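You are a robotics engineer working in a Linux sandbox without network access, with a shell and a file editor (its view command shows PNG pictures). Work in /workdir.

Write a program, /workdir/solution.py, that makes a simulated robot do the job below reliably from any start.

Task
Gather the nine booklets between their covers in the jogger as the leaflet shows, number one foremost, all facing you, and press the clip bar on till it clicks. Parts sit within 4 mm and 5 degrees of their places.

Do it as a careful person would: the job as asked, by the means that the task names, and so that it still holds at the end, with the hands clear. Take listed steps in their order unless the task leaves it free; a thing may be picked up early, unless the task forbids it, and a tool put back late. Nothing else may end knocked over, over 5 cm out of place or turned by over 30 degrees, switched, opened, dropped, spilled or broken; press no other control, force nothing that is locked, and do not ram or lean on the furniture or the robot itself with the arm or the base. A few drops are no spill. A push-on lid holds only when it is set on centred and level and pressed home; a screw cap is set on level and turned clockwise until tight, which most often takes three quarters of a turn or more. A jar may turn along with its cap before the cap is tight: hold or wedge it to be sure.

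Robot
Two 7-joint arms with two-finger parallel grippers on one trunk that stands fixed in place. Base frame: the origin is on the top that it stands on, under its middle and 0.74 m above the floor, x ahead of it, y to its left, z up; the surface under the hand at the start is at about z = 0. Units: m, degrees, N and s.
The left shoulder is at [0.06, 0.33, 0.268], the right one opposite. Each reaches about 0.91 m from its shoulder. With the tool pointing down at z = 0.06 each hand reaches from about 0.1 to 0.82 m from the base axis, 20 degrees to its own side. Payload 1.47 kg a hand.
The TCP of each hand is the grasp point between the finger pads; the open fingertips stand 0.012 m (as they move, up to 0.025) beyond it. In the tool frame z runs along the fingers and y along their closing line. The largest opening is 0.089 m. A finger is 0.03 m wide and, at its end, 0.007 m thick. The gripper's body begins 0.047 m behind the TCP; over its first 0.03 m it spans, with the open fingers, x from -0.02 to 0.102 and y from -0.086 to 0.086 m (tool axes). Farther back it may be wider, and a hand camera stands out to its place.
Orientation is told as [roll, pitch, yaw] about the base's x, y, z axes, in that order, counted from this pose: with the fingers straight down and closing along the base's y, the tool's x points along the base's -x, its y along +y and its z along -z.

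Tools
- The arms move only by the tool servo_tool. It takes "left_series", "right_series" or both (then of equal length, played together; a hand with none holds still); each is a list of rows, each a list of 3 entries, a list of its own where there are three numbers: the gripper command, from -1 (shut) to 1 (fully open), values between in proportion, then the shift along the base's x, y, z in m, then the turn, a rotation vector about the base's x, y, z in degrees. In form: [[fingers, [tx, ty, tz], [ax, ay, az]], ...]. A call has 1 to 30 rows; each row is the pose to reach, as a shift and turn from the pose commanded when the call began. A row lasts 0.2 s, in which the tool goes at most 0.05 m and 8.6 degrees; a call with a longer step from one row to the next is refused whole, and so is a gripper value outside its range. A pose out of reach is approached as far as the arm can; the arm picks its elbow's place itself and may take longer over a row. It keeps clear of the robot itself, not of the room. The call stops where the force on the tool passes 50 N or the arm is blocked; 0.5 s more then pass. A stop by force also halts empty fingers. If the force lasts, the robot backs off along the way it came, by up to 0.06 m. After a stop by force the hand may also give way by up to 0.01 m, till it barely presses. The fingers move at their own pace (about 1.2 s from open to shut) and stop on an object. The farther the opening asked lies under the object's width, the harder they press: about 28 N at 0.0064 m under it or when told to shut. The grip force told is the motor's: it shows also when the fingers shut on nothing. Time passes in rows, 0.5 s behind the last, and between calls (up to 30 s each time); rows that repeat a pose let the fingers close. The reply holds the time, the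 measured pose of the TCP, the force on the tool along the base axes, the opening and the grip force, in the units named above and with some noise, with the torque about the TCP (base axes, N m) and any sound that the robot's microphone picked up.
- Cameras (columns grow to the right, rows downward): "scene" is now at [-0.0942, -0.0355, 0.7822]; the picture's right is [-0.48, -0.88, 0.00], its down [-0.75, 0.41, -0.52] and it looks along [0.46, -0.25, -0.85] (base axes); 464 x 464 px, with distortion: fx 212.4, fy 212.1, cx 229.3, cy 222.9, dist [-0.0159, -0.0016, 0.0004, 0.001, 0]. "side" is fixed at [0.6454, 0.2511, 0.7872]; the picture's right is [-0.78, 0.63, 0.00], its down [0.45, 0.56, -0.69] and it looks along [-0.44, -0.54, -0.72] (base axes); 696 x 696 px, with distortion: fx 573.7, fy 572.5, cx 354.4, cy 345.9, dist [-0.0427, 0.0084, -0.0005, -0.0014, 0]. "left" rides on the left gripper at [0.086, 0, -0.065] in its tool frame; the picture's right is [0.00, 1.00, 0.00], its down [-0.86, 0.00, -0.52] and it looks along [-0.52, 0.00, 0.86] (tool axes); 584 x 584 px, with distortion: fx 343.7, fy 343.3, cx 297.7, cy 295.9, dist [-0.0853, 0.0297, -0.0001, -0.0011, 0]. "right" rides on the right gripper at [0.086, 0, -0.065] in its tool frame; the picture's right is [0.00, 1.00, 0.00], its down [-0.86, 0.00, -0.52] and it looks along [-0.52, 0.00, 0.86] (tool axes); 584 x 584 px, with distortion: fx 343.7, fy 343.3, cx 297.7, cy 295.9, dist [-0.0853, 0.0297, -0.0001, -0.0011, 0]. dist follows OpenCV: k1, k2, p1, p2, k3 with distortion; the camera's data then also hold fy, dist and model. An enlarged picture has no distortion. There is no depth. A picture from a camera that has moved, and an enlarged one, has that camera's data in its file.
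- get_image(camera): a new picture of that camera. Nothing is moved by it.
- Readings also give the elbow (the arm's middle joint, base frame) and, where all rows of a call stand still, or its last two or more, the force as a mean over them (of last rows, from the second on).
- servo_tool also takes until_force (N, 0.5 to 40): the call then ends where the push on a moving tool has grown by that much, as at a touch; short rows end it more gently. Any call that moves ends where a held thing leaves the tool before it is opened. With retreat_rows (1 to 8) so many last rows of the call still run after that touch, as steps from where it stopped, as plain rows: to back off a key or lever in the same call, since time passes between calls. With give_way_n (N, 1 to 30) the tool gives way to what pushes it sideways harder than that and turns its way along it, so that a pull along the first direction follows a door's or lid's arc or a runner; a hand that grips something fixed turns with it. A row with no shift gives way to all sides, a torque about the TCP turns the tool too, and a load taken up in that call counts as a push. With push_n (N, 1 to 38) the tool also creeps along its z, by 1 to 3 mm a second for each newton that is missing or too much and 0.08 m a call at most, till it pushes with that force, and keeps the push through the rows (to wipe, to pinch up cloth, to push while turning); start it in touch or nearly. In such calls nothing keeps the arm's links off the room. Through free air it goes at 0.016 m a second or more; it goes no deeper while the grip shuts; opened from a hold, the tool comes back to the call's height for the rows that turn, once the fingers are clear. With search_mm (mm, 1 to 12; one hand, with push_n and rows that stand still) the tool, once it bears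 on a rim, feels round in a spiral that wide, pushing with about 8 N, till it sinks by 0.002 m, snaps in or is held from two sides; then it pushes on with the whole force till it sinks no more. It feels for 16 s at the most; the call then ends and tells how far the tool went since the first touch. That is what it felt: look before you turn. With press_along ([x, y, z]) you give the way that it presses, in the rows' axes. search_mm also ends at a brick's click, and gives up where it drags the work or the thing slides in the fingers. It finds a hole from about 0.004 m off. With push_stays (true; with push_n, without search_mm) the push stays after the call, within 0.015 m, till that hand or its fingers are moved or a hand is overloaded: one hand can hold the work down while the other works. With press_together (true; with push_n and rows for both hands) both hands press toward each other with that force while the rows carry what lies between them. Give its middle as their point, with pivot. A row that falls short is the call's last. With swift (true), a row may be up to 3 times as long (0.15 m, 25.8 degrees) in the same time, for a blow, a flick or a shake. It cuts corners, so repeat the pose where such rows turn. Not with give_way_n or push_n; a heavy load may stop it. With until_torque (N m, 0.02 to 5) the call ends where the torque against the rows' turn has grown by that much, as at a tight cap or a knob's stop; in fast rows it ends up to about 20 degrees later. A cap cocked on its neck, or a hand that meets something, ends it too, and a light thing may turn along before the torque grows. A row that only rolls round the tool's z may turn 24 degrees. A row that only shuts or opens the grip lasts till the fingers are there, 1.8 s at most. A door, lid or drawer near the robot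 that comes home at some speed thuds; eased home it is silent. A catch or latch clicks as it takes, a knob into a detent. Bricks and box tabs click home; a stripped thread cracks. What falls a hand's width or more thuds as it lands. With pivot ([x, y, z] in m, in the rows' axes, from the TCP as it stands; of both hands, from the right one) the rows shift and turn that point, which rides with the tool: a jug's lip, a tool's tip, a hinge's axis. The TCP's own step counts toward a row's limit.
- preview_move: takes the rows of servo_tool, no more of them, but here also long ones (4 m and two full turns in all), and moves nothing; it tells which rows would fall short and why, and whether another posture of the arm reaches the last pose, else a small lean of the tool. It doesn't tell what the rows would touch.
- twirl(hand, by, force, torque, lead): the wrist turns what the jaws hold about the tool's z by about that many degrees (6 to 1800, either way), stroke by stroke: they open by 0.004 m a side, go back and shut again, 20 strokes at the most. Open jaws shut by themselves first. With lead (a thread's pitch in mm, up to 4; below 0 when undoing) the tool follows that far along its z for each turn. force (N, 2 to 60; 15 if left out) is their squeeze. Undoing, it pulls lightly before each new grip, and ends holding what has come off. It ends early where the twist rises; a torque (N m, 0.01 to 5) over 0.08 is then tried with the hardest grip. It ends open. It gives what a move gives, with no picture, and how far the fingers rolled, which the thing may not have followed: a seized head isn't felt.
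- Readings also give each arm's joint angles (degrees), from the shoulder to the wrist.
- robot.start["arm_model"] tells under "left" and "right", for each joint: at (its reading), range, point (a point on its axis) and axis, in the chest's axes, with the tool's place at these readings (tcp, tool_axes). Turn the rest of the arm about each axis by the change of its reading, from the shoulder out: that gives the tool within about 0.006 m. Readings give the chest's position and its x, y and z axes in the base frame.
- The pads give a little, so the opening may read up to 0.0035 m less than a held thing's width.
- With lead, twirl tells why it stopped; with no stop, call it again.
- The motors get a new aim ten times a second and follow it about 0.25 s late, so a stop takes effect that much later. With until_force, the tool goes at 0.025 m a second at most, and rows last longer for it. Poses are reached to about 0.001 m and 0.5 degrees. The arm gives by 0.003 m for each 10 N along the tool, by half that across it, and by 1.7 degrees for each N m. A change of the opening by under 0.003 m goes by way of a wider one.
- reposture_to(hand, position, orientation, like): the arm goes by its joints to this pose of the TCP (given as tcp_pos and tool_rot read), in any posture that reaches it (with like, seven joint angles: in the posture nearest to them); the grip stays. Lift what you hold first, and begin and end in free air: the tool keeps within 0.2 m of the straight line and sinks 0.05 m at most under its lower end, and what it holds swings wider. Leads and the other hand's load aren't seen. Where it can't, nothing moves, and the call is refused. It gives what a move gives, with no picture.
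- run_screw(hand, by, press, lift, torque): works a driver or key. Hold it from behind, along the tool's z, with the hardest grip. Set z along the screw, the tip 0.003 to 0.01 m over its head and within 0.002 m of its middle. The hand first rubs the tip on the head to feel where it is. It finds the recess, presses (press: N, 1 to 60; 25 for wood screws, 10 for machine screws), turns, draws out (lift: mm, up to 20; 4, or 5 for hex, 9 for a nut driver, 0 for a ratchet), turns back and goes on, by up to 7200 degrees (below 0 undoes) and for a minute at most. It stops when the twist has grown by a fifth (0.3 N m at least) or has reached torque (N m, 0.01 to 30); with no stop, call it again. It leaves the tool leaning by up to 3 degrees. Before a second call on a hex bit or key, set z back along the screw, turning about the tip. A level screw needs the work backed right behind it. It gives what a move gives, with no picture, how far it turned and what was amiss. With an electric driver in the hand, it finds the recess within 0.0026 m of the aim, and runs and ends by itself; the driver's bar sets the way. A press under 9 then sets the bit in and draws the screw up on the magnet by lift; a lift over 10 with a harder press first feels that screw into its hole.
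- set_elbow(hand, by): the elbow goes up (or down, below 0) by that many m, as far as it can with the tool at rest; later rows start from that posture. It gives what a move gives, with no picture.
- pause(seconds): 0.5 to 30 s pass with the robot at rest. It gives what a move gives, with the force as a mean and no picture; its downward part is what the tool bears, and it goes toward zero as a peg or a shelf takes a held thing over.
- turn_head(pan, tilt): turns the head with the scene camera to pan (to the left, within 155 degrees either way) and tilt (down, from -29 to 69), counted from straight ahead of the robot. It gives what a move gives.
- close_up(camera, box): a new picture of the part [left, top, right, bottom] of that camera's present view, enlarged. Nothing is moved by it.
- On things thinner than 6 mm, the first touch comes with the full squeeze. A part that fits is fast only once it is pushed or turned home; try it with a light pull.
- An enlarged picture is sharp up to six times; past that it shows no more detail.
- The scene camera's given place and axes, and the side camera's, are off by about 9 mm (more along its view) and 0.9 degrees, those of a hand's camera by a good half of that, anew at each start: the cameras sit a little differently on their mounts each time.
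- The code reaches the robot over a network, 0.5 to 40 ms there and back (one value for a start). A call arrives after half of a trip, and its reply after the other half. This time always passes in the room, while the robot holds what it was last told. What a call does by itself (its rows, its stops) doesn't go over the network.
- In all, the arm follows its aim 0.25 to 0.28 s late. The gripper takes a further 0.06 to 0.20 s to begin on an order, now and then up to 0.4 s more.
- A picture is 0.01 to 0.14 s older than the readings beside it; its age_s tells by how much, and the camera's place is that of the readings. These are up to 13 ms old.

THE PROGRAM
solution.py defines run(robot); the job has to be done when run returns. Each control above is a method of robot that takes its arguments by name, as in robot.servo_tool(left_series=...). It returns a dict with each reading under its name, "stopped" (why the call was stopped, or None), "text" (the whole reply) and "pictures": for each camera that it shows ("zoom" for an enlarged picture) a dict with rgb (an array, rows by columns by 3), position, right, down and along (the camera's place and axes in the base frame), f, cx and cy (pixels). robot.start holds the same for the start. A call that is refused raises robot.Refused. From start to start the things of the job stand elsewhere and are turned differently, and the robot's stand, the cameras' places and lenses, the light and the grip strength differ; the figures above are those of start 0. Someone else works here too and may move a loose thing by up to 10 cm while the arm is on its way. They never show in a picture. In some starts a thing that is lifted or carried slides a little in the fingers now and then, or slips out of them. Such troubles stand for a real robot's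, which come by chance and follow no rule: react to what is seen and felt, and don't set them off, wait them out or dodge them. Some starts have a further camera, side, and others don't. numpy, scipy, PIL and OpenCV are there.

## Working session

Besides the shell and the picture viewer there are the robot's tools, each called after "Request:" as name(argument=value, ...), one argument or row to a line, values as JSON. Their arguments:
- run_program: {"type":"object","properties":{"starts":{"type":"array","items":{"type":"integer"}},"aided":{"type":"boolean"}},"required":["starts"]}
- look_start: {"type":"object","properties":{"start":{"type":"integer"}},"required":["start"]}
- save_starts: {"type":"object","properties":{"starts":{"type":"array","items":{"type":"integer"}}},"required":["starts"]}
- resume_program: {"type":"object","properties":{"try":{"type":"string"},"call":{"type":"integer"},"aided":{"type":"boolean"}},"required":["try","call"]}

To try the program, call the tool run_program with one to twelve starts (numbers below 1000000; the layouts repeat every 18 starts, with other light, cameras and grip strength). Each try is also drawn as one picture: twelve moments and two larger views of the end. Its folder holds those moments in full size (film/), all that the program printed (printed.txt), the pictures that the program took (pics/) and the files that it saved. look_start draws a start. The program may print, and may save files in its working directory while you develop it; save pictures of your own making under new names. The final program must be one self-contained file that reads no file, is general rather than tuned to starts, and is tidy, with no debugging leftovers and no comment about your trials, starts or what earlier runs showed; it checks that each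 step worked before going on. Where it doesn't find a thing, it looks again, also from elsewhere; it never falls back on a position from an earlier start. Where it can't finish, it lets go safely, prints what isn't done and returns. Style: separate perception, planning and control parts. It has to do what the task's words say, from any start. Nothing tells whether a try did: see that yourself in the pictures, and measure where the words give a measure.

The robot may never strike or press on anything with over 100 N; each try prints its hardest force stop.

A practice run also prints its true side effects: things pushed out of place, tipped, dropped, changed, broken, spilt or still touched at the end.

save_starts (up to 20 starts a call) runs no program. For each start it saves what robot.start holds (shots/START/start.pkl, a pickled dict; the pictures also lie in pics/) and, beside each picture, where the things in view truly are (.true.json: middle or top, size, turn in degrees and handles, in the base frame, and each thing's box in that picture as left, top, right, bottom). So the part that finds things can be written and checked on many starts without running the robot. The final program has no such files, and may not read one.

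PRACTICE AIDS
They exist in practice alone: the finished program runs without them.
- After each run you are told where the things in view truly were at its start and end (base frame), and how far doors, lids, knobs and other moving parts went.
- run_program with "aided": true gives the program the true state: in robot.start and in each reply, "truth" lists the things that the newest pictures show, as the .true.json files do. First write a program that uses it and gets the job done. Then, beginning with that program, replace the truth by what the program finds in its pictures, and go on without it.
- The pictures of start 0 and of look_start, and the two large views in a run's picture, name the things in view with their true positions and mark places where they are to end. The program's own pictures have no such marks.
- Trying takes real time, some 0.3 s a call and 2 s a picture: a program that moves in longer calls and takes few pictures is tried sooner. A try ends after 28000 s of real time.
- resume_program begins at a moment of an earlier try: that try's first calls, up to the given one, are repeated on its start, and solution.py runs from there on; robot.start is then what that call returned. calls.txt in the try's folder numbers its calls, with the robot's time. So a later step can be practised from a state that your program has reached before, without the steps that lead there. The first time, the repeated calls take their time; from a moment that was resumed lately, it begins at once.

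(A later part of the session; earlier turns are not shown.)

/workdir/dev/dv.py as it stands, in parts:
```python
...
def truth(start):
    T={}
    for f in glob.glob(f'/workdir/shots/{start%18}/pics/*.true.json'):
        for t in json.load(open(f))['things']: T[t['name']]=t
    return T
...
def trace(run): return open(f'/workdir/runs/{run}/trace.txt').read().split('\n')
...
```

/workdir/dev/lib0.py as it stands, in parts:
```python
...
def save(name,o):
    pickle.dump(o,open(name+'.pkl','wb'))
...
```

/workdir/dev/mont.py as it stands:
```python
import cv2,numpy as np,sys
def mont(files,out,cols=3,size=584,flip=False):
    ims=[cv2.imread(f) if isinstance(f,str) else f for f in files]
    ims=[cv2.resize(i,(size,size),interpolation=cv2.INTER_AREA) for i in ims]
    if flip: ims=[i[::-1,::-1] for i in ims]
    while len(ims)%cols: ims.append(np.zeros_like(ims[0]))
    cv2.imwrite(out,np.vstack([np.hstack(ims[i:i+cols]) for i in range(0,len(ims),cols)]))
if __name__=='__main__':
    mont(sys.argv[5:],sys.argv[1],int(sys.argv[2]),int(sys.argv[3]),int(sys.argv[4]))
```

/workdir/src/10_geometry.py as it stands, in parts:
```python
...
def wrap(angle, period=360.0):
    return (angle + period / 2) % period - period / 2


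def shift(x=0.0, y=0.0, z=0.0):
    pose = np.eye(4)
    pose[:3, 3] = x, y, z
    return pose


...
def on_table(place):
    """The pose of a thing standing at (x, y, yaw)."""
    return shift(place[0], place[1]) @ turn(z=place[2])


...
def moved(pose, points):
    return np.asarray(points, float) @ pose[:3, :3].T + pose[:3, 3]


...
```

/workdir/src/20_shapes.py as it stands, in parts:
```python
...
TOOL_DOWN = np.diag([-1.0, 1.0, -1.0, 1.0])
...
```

View /tmp/a.png

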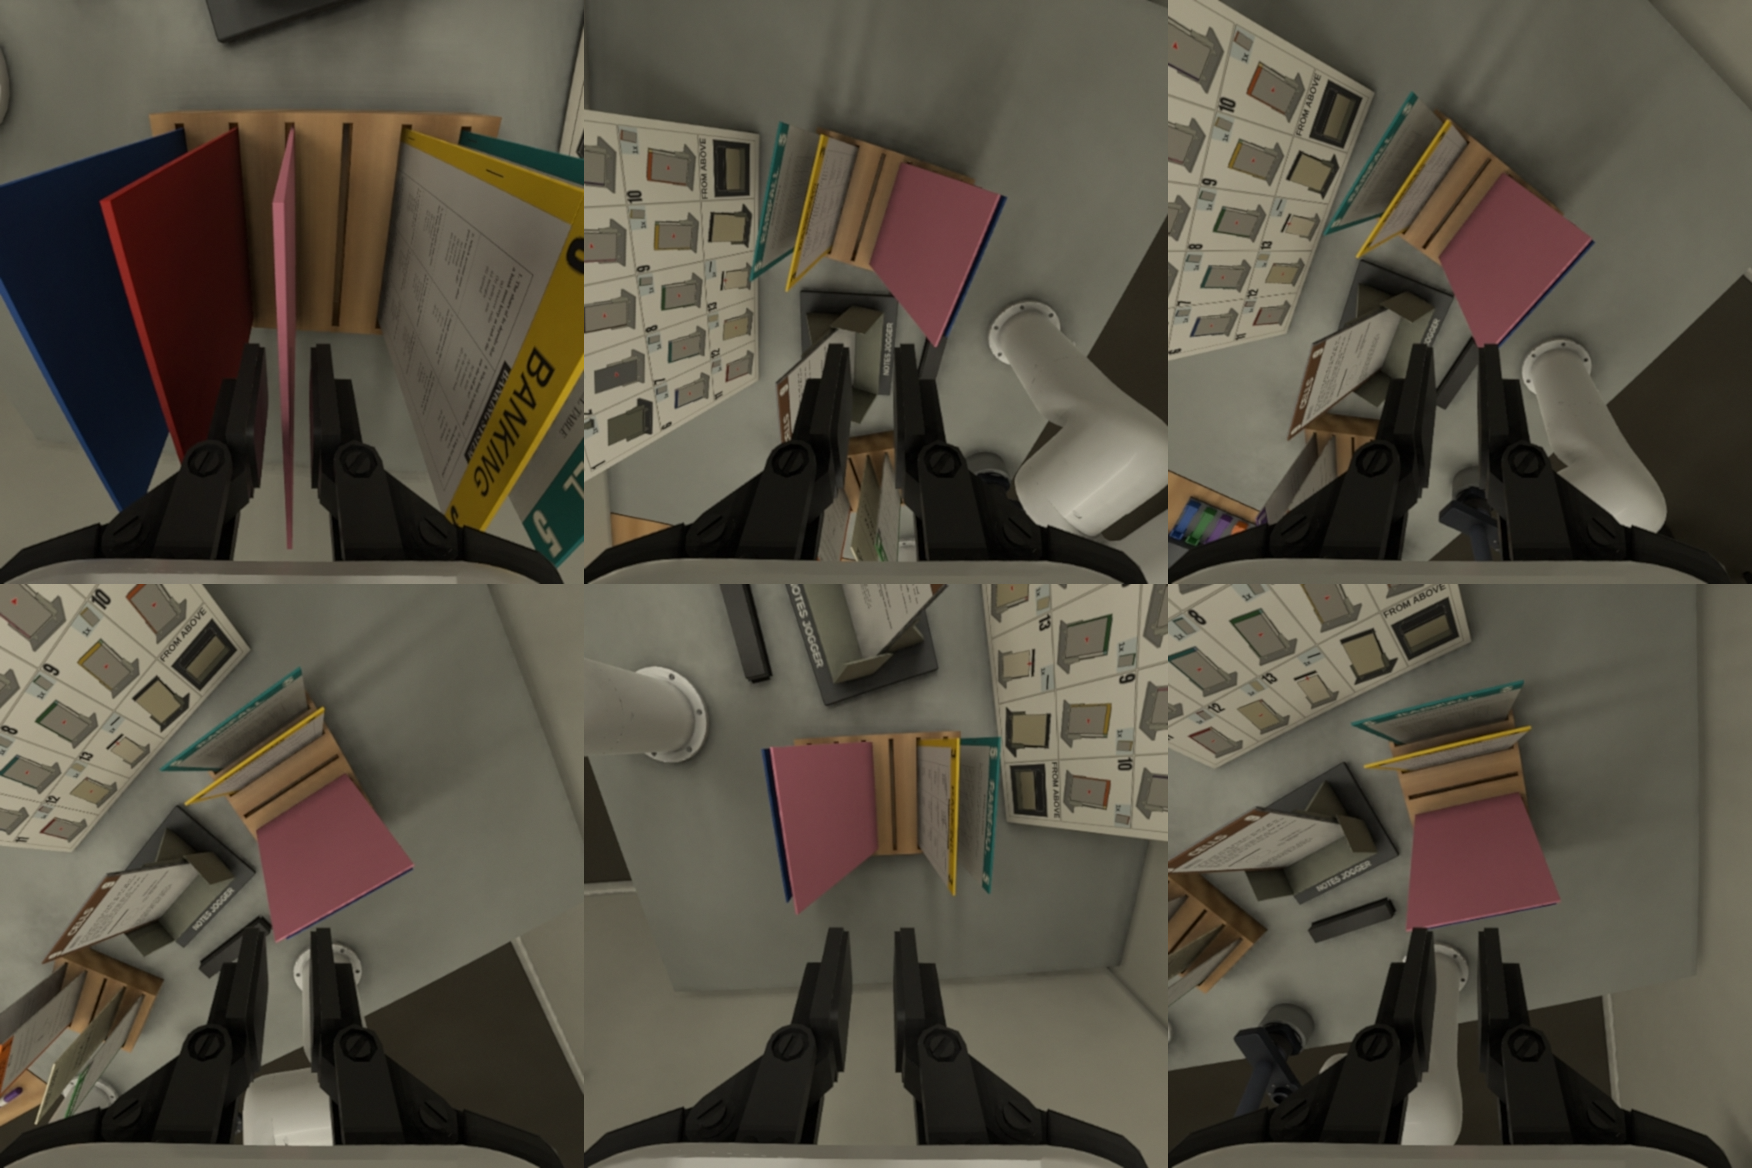

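```bash
cd /workdir && for r in 013_start5 013_start7 014_start16 015_start15 017_start15 017_start8; do echo == $r; grep -B2 "fingers are empty" runs/$r/trace.txt | cut -c1-260; done; cat dev/inject*.py | head -80
```

```text
== 013_start5
152 servo r 300.1  [0.3608,-0.52,0.2119] [-5.3,-0.1,-114.3] [-0.3,-0.8,0.0] [-0.01,-0.01,0.01] 0.0018 24.5 [-29,-17,-3,136,-2,66,-96]  
153 servo r 301.8  [0.3623,-0.5203,0.3267] [-4.5,-0.2,-114.4] [-0.1,0.7,3.4] [0.02,-0.05,0.0] 0.0 22.5 [-28,-20,-3,120,-2,85,-96] STOP ['stopped in row 7 (right hand): the held thing left the tool']
#! booklet 3: the fingers are empty
== 013_start7
135 servo r 261.9  [0.2448,0.0815,0.2119] [-5.4,0.0,-98.7] [-0.8,0.4,0.7] [0.03,-0.03,0.21] 0.0022 24.3 [55,-1,8,121,6,62,-21]  
136 servo r 263.8  [0.248,0.0807,0.3349] [-5.2,0.7,-99.2] [-0.4,0.0,1.7] [-0.01,-0.03,0.0] 0.0002 22.3 [54,-5,9,104,6,81,-20] STOP ['stopped in row 7 (right hand): the held thing left the tool']
#! booklet 4: the fingers are empty
== 014_start16
86 servo r 163.8  [0.2837,-0.4541,0.2118] [-5.0,0.1,-54.1] [0.0,0.5,0.2] [-0.02,0.04,0.04] 0.0019 24.2 [-22,-42,-3,154,-7,70,-148]  
87 servo r 165.6  [0.2851,-0.4554,0.3268] [-4.8,-0.2,-54.1] [-0.1,0.2,-0.6] [-0.01,-0.02,-0.04] 0.0 22.8 [-21,-42,-3,136,-6,89,-149] STOP ['stopped in row 7 (right hand): the held thing left the tool']
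#! back cover: the fingers are empty
== 015_start15
184 servo r 387.7  [0.2997,0.0456,0.2116] [5.6,0.0,118.0] [-0.4,-0.4,-0.5] [-0.05,0.06,0.09] 0.0024 24.4 [51,0,5,119,3,66,117]  
185 servo r 389.5  [0.3015,0.0465,0.3294] [4.7,-0.3,117.8] [-0.4,0.1,2.3] [-0.01,-0.03,-0.04] 0.0 23.1 [50,-3,6,103,3,84,118] STOP ['stopped in row 7 (right hand): the held thing left the tool']
#! booklet 4: the fingers are empty
== 017_start15
64 servo r 123.3  [0.3625,0.0795,0.211] [5.4,-0.1,118.0] [-0.8,-0.8,0.4] [-0.02,0.06,0.09] 0.0021 23.9 [51,12,1,104,2,69,114]  
65 servo r 125.2  [0.3639,0.0807,0.3345] [4.9,-0.3,117.9] [-0.9,0.2,2.7] [0.02,-0.02,0.0] 0.0 22.4 [50,10,2,86,2,88,115] STOP ['stopped in row 7 (right hand): the held thing left the tool']
#! booklet 9: the fingers are empty
== 017_start8
113 servo r 237.0  [0.3287,-0.3331,0.2118] [-5.3,-0.1,-112.0] [0.0,0.2,0.1] [0.0,-0.01,-0.09] 0.0019 24.3 [-2,-36,0,150,2,70,-70]  
114 servo r 238.9  [0.3307,-0.3335,0.3436] [-5.0,0.0,-112.0] [-0.6,-0.3,0.4] [0.0,0.03,0.04] 0.0 22.7 [-1,-36,-1,129,1,92,-70] STOP ['stopped in row 8 (right hand): the held thing left the tool']
#! booklet 6: the fingers are empty
--
209 servo r 439.6  [0.3621,-0.3483,0.2116] [5.4,-0.2,67.9] [-0.2,-0.8,-0.2] [0.02,0.05,-0.07] 0.002 24.2 [-8,-28,2,145,3,68,105]  
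210 servo r 441.5  [0.3633,-0.3493,0.338] [5.0,-0.3,68.0] [-0.8,-0.8,0.2] [-0.01,0.06,0.02] 0.0 22.1 [-7,-30,1,126,2,89,106] STOP ['stopped in row 7 (right hand): the held thing left the tool']
#! booklet 1: the fingers are empty


_gather, _take, _stand_in, _enter, _slide = Job.gather, Job.take, Job.stand_in, Job.enter_jogger, slide_in_hand
_done = set()
def _once(k):
    if k in _done: return False
    _done.add(k); print('inject', k); return True
def gather(self, sheet, tried):
    stand, slot = self.home_of(sheet); arm = self.arm; self.now = sheet.name
    if sheet.name == 'booklet 7' and _once('move'): stand.place = stand.place + (0.05, -0.06, 15)
    if sheet.name == 'booklet 3' and _once('pitch'): stand.place = place_of(on_table(stand.place) @ shift(y=-SLOT_PITCH))
    if sheet.name in ('back cover', 'booklet 9', 'booklet 6'):
        tried += 1
        if _once('lean ' + sheet.name):
            arm.set_fingers(SHEET_OPENING)
            lean = self.hover_over(sheet, 0)
            arm.reach(stand.pose_in(slot, lean) @ self.grip)
            arm.move(*(stand.pose_in(slot, l) @ self.grip for l in (.6, .3)), step=.004)
            arm.move(stand.pose_in(slot, .2) @ shift(z=.024) @ self.grip, step=.004)
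            arm.move(stand.pose_in(slot, .2) @ shift(z=.05) @ self.grip, step=.01)
            tips = stand.pose_in(slot, -0.6) @ self.grip
            tips[:3, 3] = moved(stand.pose_in(slot, lean), (0, -0.003, SHEET_HEIGHT))
            start = tips @ shift(z=-FINGERTIP)
            arm.stroke(start, shift(*on_table(stand.place)[:3, 1] * -0.03) @ start, 2)
    _gather(self, sheet, tried)
def take(self, sheet, tried):
    _take(self, sheet, tried)
    if sheet.name == 'booklet 8' and _once('turn'): self.grip = slid(self.grip, 0, 0, 3.5)
    if sheet.name == 'booklet 2' and _once('turn2'): self.grip = slid(self.grip, 0, 0, -1.6)
def enter(self, seat):
    _enter(self, seat)
    if self.now == 'booklet 4' and _once('back'):
        self.arm.move(before_seat(seat, 0.018, 0.105) @ self.grip, before_seat(seat, *ENTRY) @ self.grip); raise Trouble('injected')
def stand_in(self, seat):
    _stand_in(self, seat @ shift(y=-0.015) if self.now in ('booklet 5', 'front cover') and _once('foot' + self.now) else seat)
def slide_in_hand(*a):
    if _once('bar'): raise Trouble('injected')
    return _slide(*a)
Job.gather, Job.take, Job.stand_in, Job.enter_jogger = gather, take, stand_in, enter


_gather, _pij = Job.gather, pose_in_jogger
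_done = set()
def _once(k):
    if k in _done: return False
    _done.add(k); print('inject', k); return True
def _on(j): return min(np.linalg.norm(j.place[:2] - p) for p in ((.35, -.097), (.35, -.224), (.348, -.177))) < .004
def gather(self, sheet, tried):
    if _on(self.jogger) and sheet.name == 'booklet 7' and _once('swap'): raise OutOfReach('injected')
    _gather(self, sheet, tried)
def pose_in_jogger(view, jogger, sheet):
    pose = _pij(view, jogger, sheet)
    if _on(jogger) and sheet.name in ('back cover', 'booklet 2') and _once('foot' + sheet.name):
        return pose @ shift(y=-0.008) @ turn(x=-2.2)
    return pose
Job.gather = gather


_gather = Job.gather
_done = set()
def gather(self, sheet, tried):
    if self.jogger.place[1] > 0 and sheet.name == 'booklet 5' and not _done:
        _done.add(1); raise OutOfReach('injected')
    _gather(self, sheet, tried)
Job.gather = gather
```

```bash
cd /workdir && cat > dev/f1.py <<'EOF'
from dv import *
def pose_of(l):
    m=re.findall(r'\[([^\]]*)\]',l.split('}')[-1]);p=shift(*eval(m[0]));p[:3,:3]=Rotation.from_euler('xyz',eval(m[1]),degrees=True).as_matrix()@TOOL_DOWN[:3,:3];return p
A=[]
for run in sys.argv[1:]:
    T=truth(int(run.split('start')[1]));L=[l for l in trace(run) if re.match(r'\d+ (servo|repos)',l) and 'REFUSED' not in l]
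    st=[(n,on_table((*T[k]['centre'][:2],T[k].get('turn',T[k].get('yaw'))))) for n,k in ((6,'long slotted stand'),(5,'short slotted stand'))]
    out=[]
    for a,b in zip(L,L[1:]):
        pa,pb=pose_of(a),pose_of(b)
        if abs(pa[2,3]-.212)<.002 and pb[2,3]>.25 and 'servo' in b and pa[2,2]<-.99 and pb[2,2]<-.99 and float(a.split('] ')[4].split()[0])<.004:
            n,S=min(st,key=lambda s:np.linalg.norm(s[1][:3,3]-pa[:3,3]));I=np.linalg.inv(S)
            y=[wrap(moved(I@p,(0,0,.204))[1]+.036*(n-1)/2,.036)*1e3 for p in (pa,pb)]
            out.append(y);A.append(y)
    print(run,' '.join(f'{a:.1f}>{b:.1f}' for a,b in out))
print(np.mean(A,0),np.std(A,0))
EOF
cd dev && python3 -c "
from dv import *
print(truth(0)['long slotted stand'])"; python3 f1.py $(ls ../runs | grep -E '^01[78]')
```

```text
{'name': 'long slotted stand', 'centre': [0.239, -0.479, 0.024], 'size': [0.166, 0.22, 0.048], 'yaw': -92.0, 'tilt': 0, 'foot_top_z': [0.0, 0.048]}
017_start14 -1.4>0.0 -1.2>0.7 -2.4>0.7 -1.5>-0.3 -1.3>0.5 -1.8>-0.1 -2.4>0.0
017_start15 -1.7>-0.4 -2.0>1.6 -1.9>-1.2 -1.7>-0.1 -1.3>0.4 -1.8>0.7 -1.8>0.9 -1.9>0.2 -1.5>-0.5 -2.8>-1.1
017_start4 -2.3>-0.3 -2.0>-1.6 -2.8>-1.5 -1.8>0.5 -2.2>-1.6 -2.0>0.5 -1.8>-0.8 -2.4>-1.1 -1.5>-0.5 -2.1>-0.8 -1.5>-0.6
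017_start8 -2.3>-1.1 -2.3>-0.1 -2.1>1.0 -2.2>-0.3 -2.1>-0.6 -2.1>-1.0 -1.8>1.1 -1.5>0.1
018_start0 -1.8>-0.7 -1.8>-0.4 -1.8>-0.5 -1.6>0.5 -1.5>-0.1 -1.8>-0.3 -1.5>0.4 -2.0>-0.7 -1.7>-1.0 -1.5>0.7 -1.2>-0.4Traceback (most recent call last):
  File "/workdir/dev/f1.py", line 7, in <module>
    st=[(n,on_table((*T[k]['centre'][:2],T[k].get('turn',T[k].get('yaw'))))) for n,k in ((6,'long slotted stand'),(5,'short slotted stand'))]
                      ~^^^
KeyError: 'long slotted stand'
```

```bash
cd /workdir && mkdir -p keep && cp runs/019_start362/solution.py keep/solution_019.py && cp -r src keep/src_019 && cat > solution.py <<'EOF'
def run(robot):
    s = robot.start
    print({k: s[k] for k in s if k.startswith('right') or k == 'stopped'})
    print([t for t in robot.get_image(camera='scene')['truth'] if t['name'].split()[0] in ('tissues', 'long')])
    raise SystemExit('probe only')
EOF
```

```text
(no output)
```

Request:
resume_program(
  try="019_start1560",
  call=132,
  aided=true,
)

```text
start 1560: the program crashed; ended at 242 s after 1 calls; force stops 0; side effects: none; picture: runs/020_start1560/film.png
truly, at the start (base frame, m): paper jogger middle [0.35, -0.224, 0.082], turned -78.0 degrees; back cover middle [0.386, -0.466, 0.113], turned -91.0 degrees; cells booklet middle [0.262, 0.064, 0.113], turned -62.0 degrees; tissues booklet middle [0.35, -0.465, 0.113], turned -91.0 degrees; computing booklet middle [0.325, 0.098, 0.113], turned -62.0 degrees; statistics booklet middle [0.278, -0.463, 0.113], turned -91.0 degrees; rainfall booklet middle [0.458, -0.468, 0.113], turned -91.0 degrees; chemistry booklet middle [0.199, 0.03, 0.113], turned -62.0 degrees; banking booklet middle [0.422, -0.467, 0.113], turned -91.0 degrees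; biology booklet middle [0.294, 0.081, 0.113], turned -62.0 degrees; plants booklet middle [0.314, -0.464, 0.113], turned -91.0 degrees; front cover middle [0.231, 0.047, 0.113], turned -62.0 degrees; clip bar middle [0.199, -0.22, 0.011], turned -84.0 degrees; long slotted stand middle [0.36, -0.465, 0.024], turned -91.0 degrees; short slotted stand middle [0.255, 0.06, 0.024], turned -62.0 degrees; leaflet middle [0.618, -0.299, 0.133], turned -82.0 degrees
truly, at the end (base frame, m): paper jogger middle [0.35, -0.224, 0.082], turned -78.0 degrees; back cover middle [0.376, -0.219, 0.121], turned -78.0 degrees; cells booklet middle [0.373, -0.217, 0.122], turned -78.0 degrees; tissues booklet middle [0.316, -0.463, 0.147], turned -91.0 degrees; computing booklet middle [0.325, 0.098, 0.113], turned -62.0 degrees; statistics booklet middle [0.266, -0.463, 0.113], turned -91.0 degrees; rainfall booklet middle [0.458, -0.468, 0.113], turned -91.0 degrees; chemistry booklet middle [0.199, 0.03, 0.113], turned -62.0 degrees; banking booklet middle [0.422, -0.467, 0.113], turned -91.0 degrees; biology booklet middle [0.294, 0.081, 0.113], turned -62.0 degrees; plants booklet middle [0.298, -0.464, 0.113], turned -91.0 degrees; front cover middle [0.231, 0.047, 0.113], turned -62.0 degrees; clip bar middle [0.199, -0.22, 0.011], turned -84.0 degrees; long slotted stand middle [0.36, -0.465, 0.024], turned -91.0 degrees; leaflet middle [0.618, -0.299, 0.133], turned -82.0 degrees
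{'stopped': None, 'right_tcp_pos': [0.3627, -0.4648, 0.3686], 'right_tool_rot': [-4.9, -0.2, -91.5], 'right_force': [-0.3, 0.1, 0.5], 'right_mean force': [0.15, -0.01, -0.11], 'right_torque': [-0.04, -0.01, 0.0], 'right_width': 0.0161, 'right_finger_force': 0.1, 'right_joint angles': [-22.9, -23.9, 0.2, 116.2, -1.8, 92.1, -111.2], 'right_elbow': [-0.0034, -0.3027, 0.5551], "right joints allow a turn about the tool's z of": [360.0, -70.0]}
[{'name': 'tissues booklet', 'centre': [0.316, -0.463, 0.147], 'size': [0.148, 0.002, 0.21], 'yaw': -91.0, 'tilt': 20, 'foot_top_z': [0.048, 0.246]}, {'name': 'long slotted stand', 'centre': [0.36, -0.465, 0.024], 'size': [0.166, 0.22, 0.048], 'yaw': -91.0, 'tilt': 0, 'foot_top_z': [0.0, 0.048]}]
probe only
```

```bash
cd /workdir && cp keep/solution_019.py solution.py
```

```text
(no output)
```

```bash
cd /workdir/runs/019_start961 && sed -n 218,267p calls.txt | tr '\n' ';'; python3 - <<'EOF'
from PIL import Image
import glob
F=sorted(glob.glob('pics/*.png'))[-8:]
print(F)
W=Image.new('RGB',(440*4,440*2))
for i,f in enumerate(F): W.paste(Image.open(f).convert('RGB').resize((440,440)),(440*(i%4),440*(i//4)))
W.save('/tmp/a.png')
EOF
```

```text
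218 442.7 s servo_tool;219 442.7 s get_image;220 444.5 s servo_tool;221 448.5 s reposture_to;222 449.6 s servo_tool;223 449.6 s get_image;224 452.6 s reposture_to;225 452.6 s preview_move;226 454.1 s servo_tool;227 460.5 s servo_tool;228 460.5 s get_image;229 465.2 s servo_tool;230 465.3 s get_image;231 467.6 s servo_tool;232 470.9 s servo_tool;233 473.2 s reposture_to;234 475.3 s servo_tool;235 475.3 s get_image;236 477.3 s servo_tool;237 480.7 s servo_tool;238 482.8 s servo_tool;239 485.1 s servo_tool;240 487.7 s servo_tool;241 489.0 s servo_tool;242 491.1 s reposture_to;243 494.0 s servo_tool;244 496.8 s servo_tool;245 498.3 s servo_tool;246 499.7 s servo_tool;247 502.2 s servo_tool;248 504.8 s reposture_to;249 506.0 s servo_tool;250 506.0 s get_image;251 509.1 s reposture_to;252 509.1 s preview_move;253 510.6 s servo_tool;254 517.0 s servo_tool;255 517.0 s get_image;256 522.0 s servo_tool;257 522.0 s get_image;258 524.5 s servo_tool;259 527.8 s servo_tool;260 530.0 s reposture_to;261 532.2 s servo_tool;262 532.2 s get_image;263 534.2 s servo_tool;264 538.5 s servo_tool;265 540.1 s servo_tool;266 542.0 s servo_tool;267 543.2 s servo_tool;['pics/264_right.png', 'pics/270_right.png', 'pics/272_right.png', 'pics/277_right.png', 'pics/293_right.png', 'pics/299_right.png', 'pics/301_right.png', 'pics/306_right.png']
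```

View /tmp/a.png

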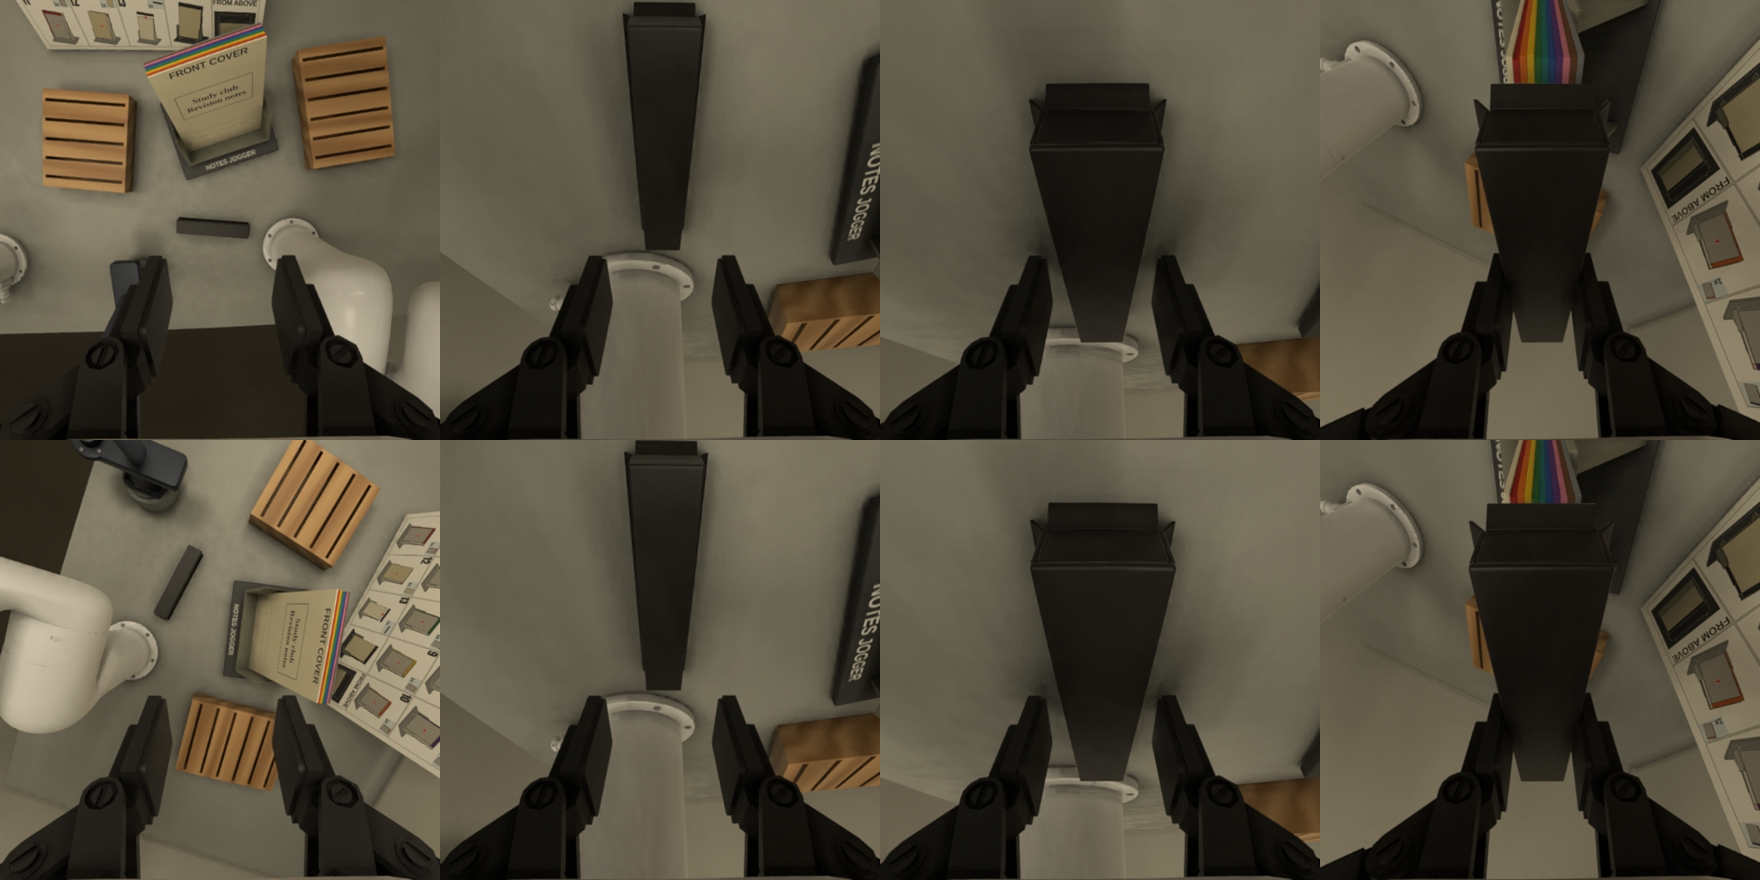

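```bash
cd /workdir && cat > solution.py <<'EOF'
def run(robot):
    s = robot.start
    print({k: s[k] for k in s if k.startswith('right') or k == 'stopped'})
    o = robot.get_image(camera='right')
    print([t for t in o['truth'] if t['name'].split()[0] in ('clip', 'front', 'back')])
    robot.close_up(camera='scene', box=[150, 120, 310, 280])
    raise SystemExit('probe only')
EOF
```

```text
(no output)
```

Request:
resume_program(
  try="019_start961",
  call=237,
  aided=true,
)

```text
start 961: the program crashed; ended at 481 s after 2 calls; force stops 0; side effects: notes clip is still touched; picture: runs/021_start961/film.png
truly, at the start (base frame, m): paper jogger middle [0.318, -0.188, 0.082], turned -75.0 degrees; back cover middle [0.37, -0.43, 0.113], turned -83.0 degrees; cells booklet middle [0.307, 0.072, 0.113], turned -98.0 degrees; tissues booklet middle [0.333, -0.434, 0.113], turned -83.0 degrees; computing booklet middle [0.378, 0.062, 0.113], turned -98.0 degrees; statistics booklet middle [0.262, -0.443, 0.113], turned -83.0 degrees; rainfall booklet middle [0.441, -0.421, 0.113], turned -83.0 degrees; chemistry booklet middle [0.236, 0.083, 0.113], turned -98.0 degrees; banking booklet middle [0.405, -0.425, 0.113], turned -83.0 degrees; biology booklet middle [0.343, 0.067, 0.113], turned -98.0 degrees; plants booklet middle [0.298, -0.439, 0.113], turned -83.0 degrees; front cover middle [0.272, 0.077, 0.113], turned -98.0 degrees; clip bar middle [0.109, -0.162, 0.011], turned -97.0 degrees; leaflet middle [0.57, -0.069, 0.133], turned -95.0 degrees; long slotted stand middle [0.343, -0.433, 0.024], turned -83.0 degrees; short slotted stand middle [0.299, 0.073, 0.024], turned -98.0 degrees
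truly, at the end (base frame, m): paper jogger middle [0.318, -0.188, 0.082], turned -75.0 degrees; back cover middle [0.343, -0.18, 0.121], turned -75.0 degrees; cells booklet middle [0.341, -0.181, 0.122], turned -75.0 degrees; tissues booklet middle [0.339, -0.182, 0.122], turned -75.0 degrees; computing booklet middle [0.337, -0.182, 0.123], turned -75.0 degrees; statistics booklet middle [0.335, -0.183, 0.124], turned -75.0 degrees; rainfall booklet middle [0.333, -0.184, 0.125], turned -75.0 degrees; chemistry booklet middle [0.331, -0.184, 0.125], turned -75.0 degrees; banking booklet middle [0.329, -0.184, 0.126], turned -75.0 degrees; biology booklet middle [0.327, -0.184, 0.127], turned -75.0 degrees; plants booklet middle [0.325, -0.185, 0.128], turned -75.0 degrees; front cover middle [0.323, -0.185, 0.128], turned -75.0 degrees; clip bar middle [0.37, -0.179, 0.224], turned -77.0 degrees; leaflet middle [0.57, -0.069, 0.133], turned -95.0 degrees; short slotted stand middle [0.299, 0.073, 0.024], turned -98.0 degrees; long slotted stand middle [0.343, -0.433, 0.024], turned -83.0 degrees
{'stopped': "stopped in row 14 (right hand): the force on the tool changed by as much as was asked; the commanded pose now lies on the row's line, as far along as the tool got", 'right_tcp_pos': [0.3765, -0.1726, 0.2451], 'right_tool_rot': [-20.7, -17.2, -68.1], 'right_force': [0.3, 0.7, 0.9], 'right_torque': [0.08, 0.02, -0.06], 'right_width': 0.0285, 'right_finger_force': 28.0, 'right_joint angles': [37.8, -3.2, -3.5, 116.9, -11.3, 90.7, -72.0], 'right_elbow': [0.0879, -0.3116, 0.5629], "right joints allow a turn about the tool's z of": [240.0, -100.0]}
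[{'name': 'back cover', 'centre': [0.343, -0.18, 0.121], 'size': [0.148, 0.002, 0.21], 'yaw': -75.0, 'tilt': 20, 'foot_top_z': [0.022, 0.22]}, {'name': 'front cover', 'centre': [0.323, -0.185, 0.128], 'size': [0.148, 0.002, 0.21], 'yaw': -75.0, 'tilt': 20, 'foot_top_z': [0.029, 0.227]}, {'name': 'clip bar', 'centre': [0.37, -0.179, 0.224], 'size': [0.159, 0.036, 0.022], 'yaw': -77.0, 'tilt': 21, 'foot_top_z': [0.197, 0.25]}]
probe only
```

```bash
cd /workdir && cp keep/solution_019.py solution.py; for r in runs/017* runs/018*; do grep -A12 "# slide" $r/trace.txt | grep "^# " | cut -c1-110 | tr '\n' ' '; echo; done
```

```text
# slide [-0.6  0.2 -0.8] [-0.1  0.3 -0. ] 0.92 268 # 12 [-0.1 -0.4 -0.4] ['heard: snap'] 
# slide [ 0.5  0.4 -3. ] [0.1 2.8 0.1] 0.91 159 # 12 [-0.8 -0.5 -2.9] ['heard: snap'] 
# slide [ 0.1  0.4 -0.2] [ 0.   0.4 -0. ] 0.88 273 # 12 [ 0.2 -0.1 12.7] [] # 18 [-0.  -0.1 -0.5] ['heard: snap'] 
# slide [ 0.2 -0.1  0.3] [-0.  -0.4  0.3] 0.94 251 # 12 [-0.1  0.5 14.5] [] # 18 [-0.4 -0.   0.5] ['heard: snap'] 
# slide [-0.3 -0.9 -0.2] [ 0.  -1.9 -0.5] 0.79 245 # 12 [ 0.  -0.1  2.8] ['heard: snap'] 
# slide [ 0.  -0.3  0.9] [ 0.1 -0.1  0.1] 0.88 286 # 12 [-0.1 -1.1  0.1] ['heard: snap'] 
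# slide [ 0.4 -0.2 -0.3] [-0.  -0.4  0.1] 0.85 230 # 12 [ 0.2 -0.3  0.3] ['heard: snap'] 
# slide [-0.1 -0.6  0.6] [-0.  -0.1 -0. ] 0.95 262 # 12 [ 0.1 -1.   0.8] ['heard: snap'] 
```

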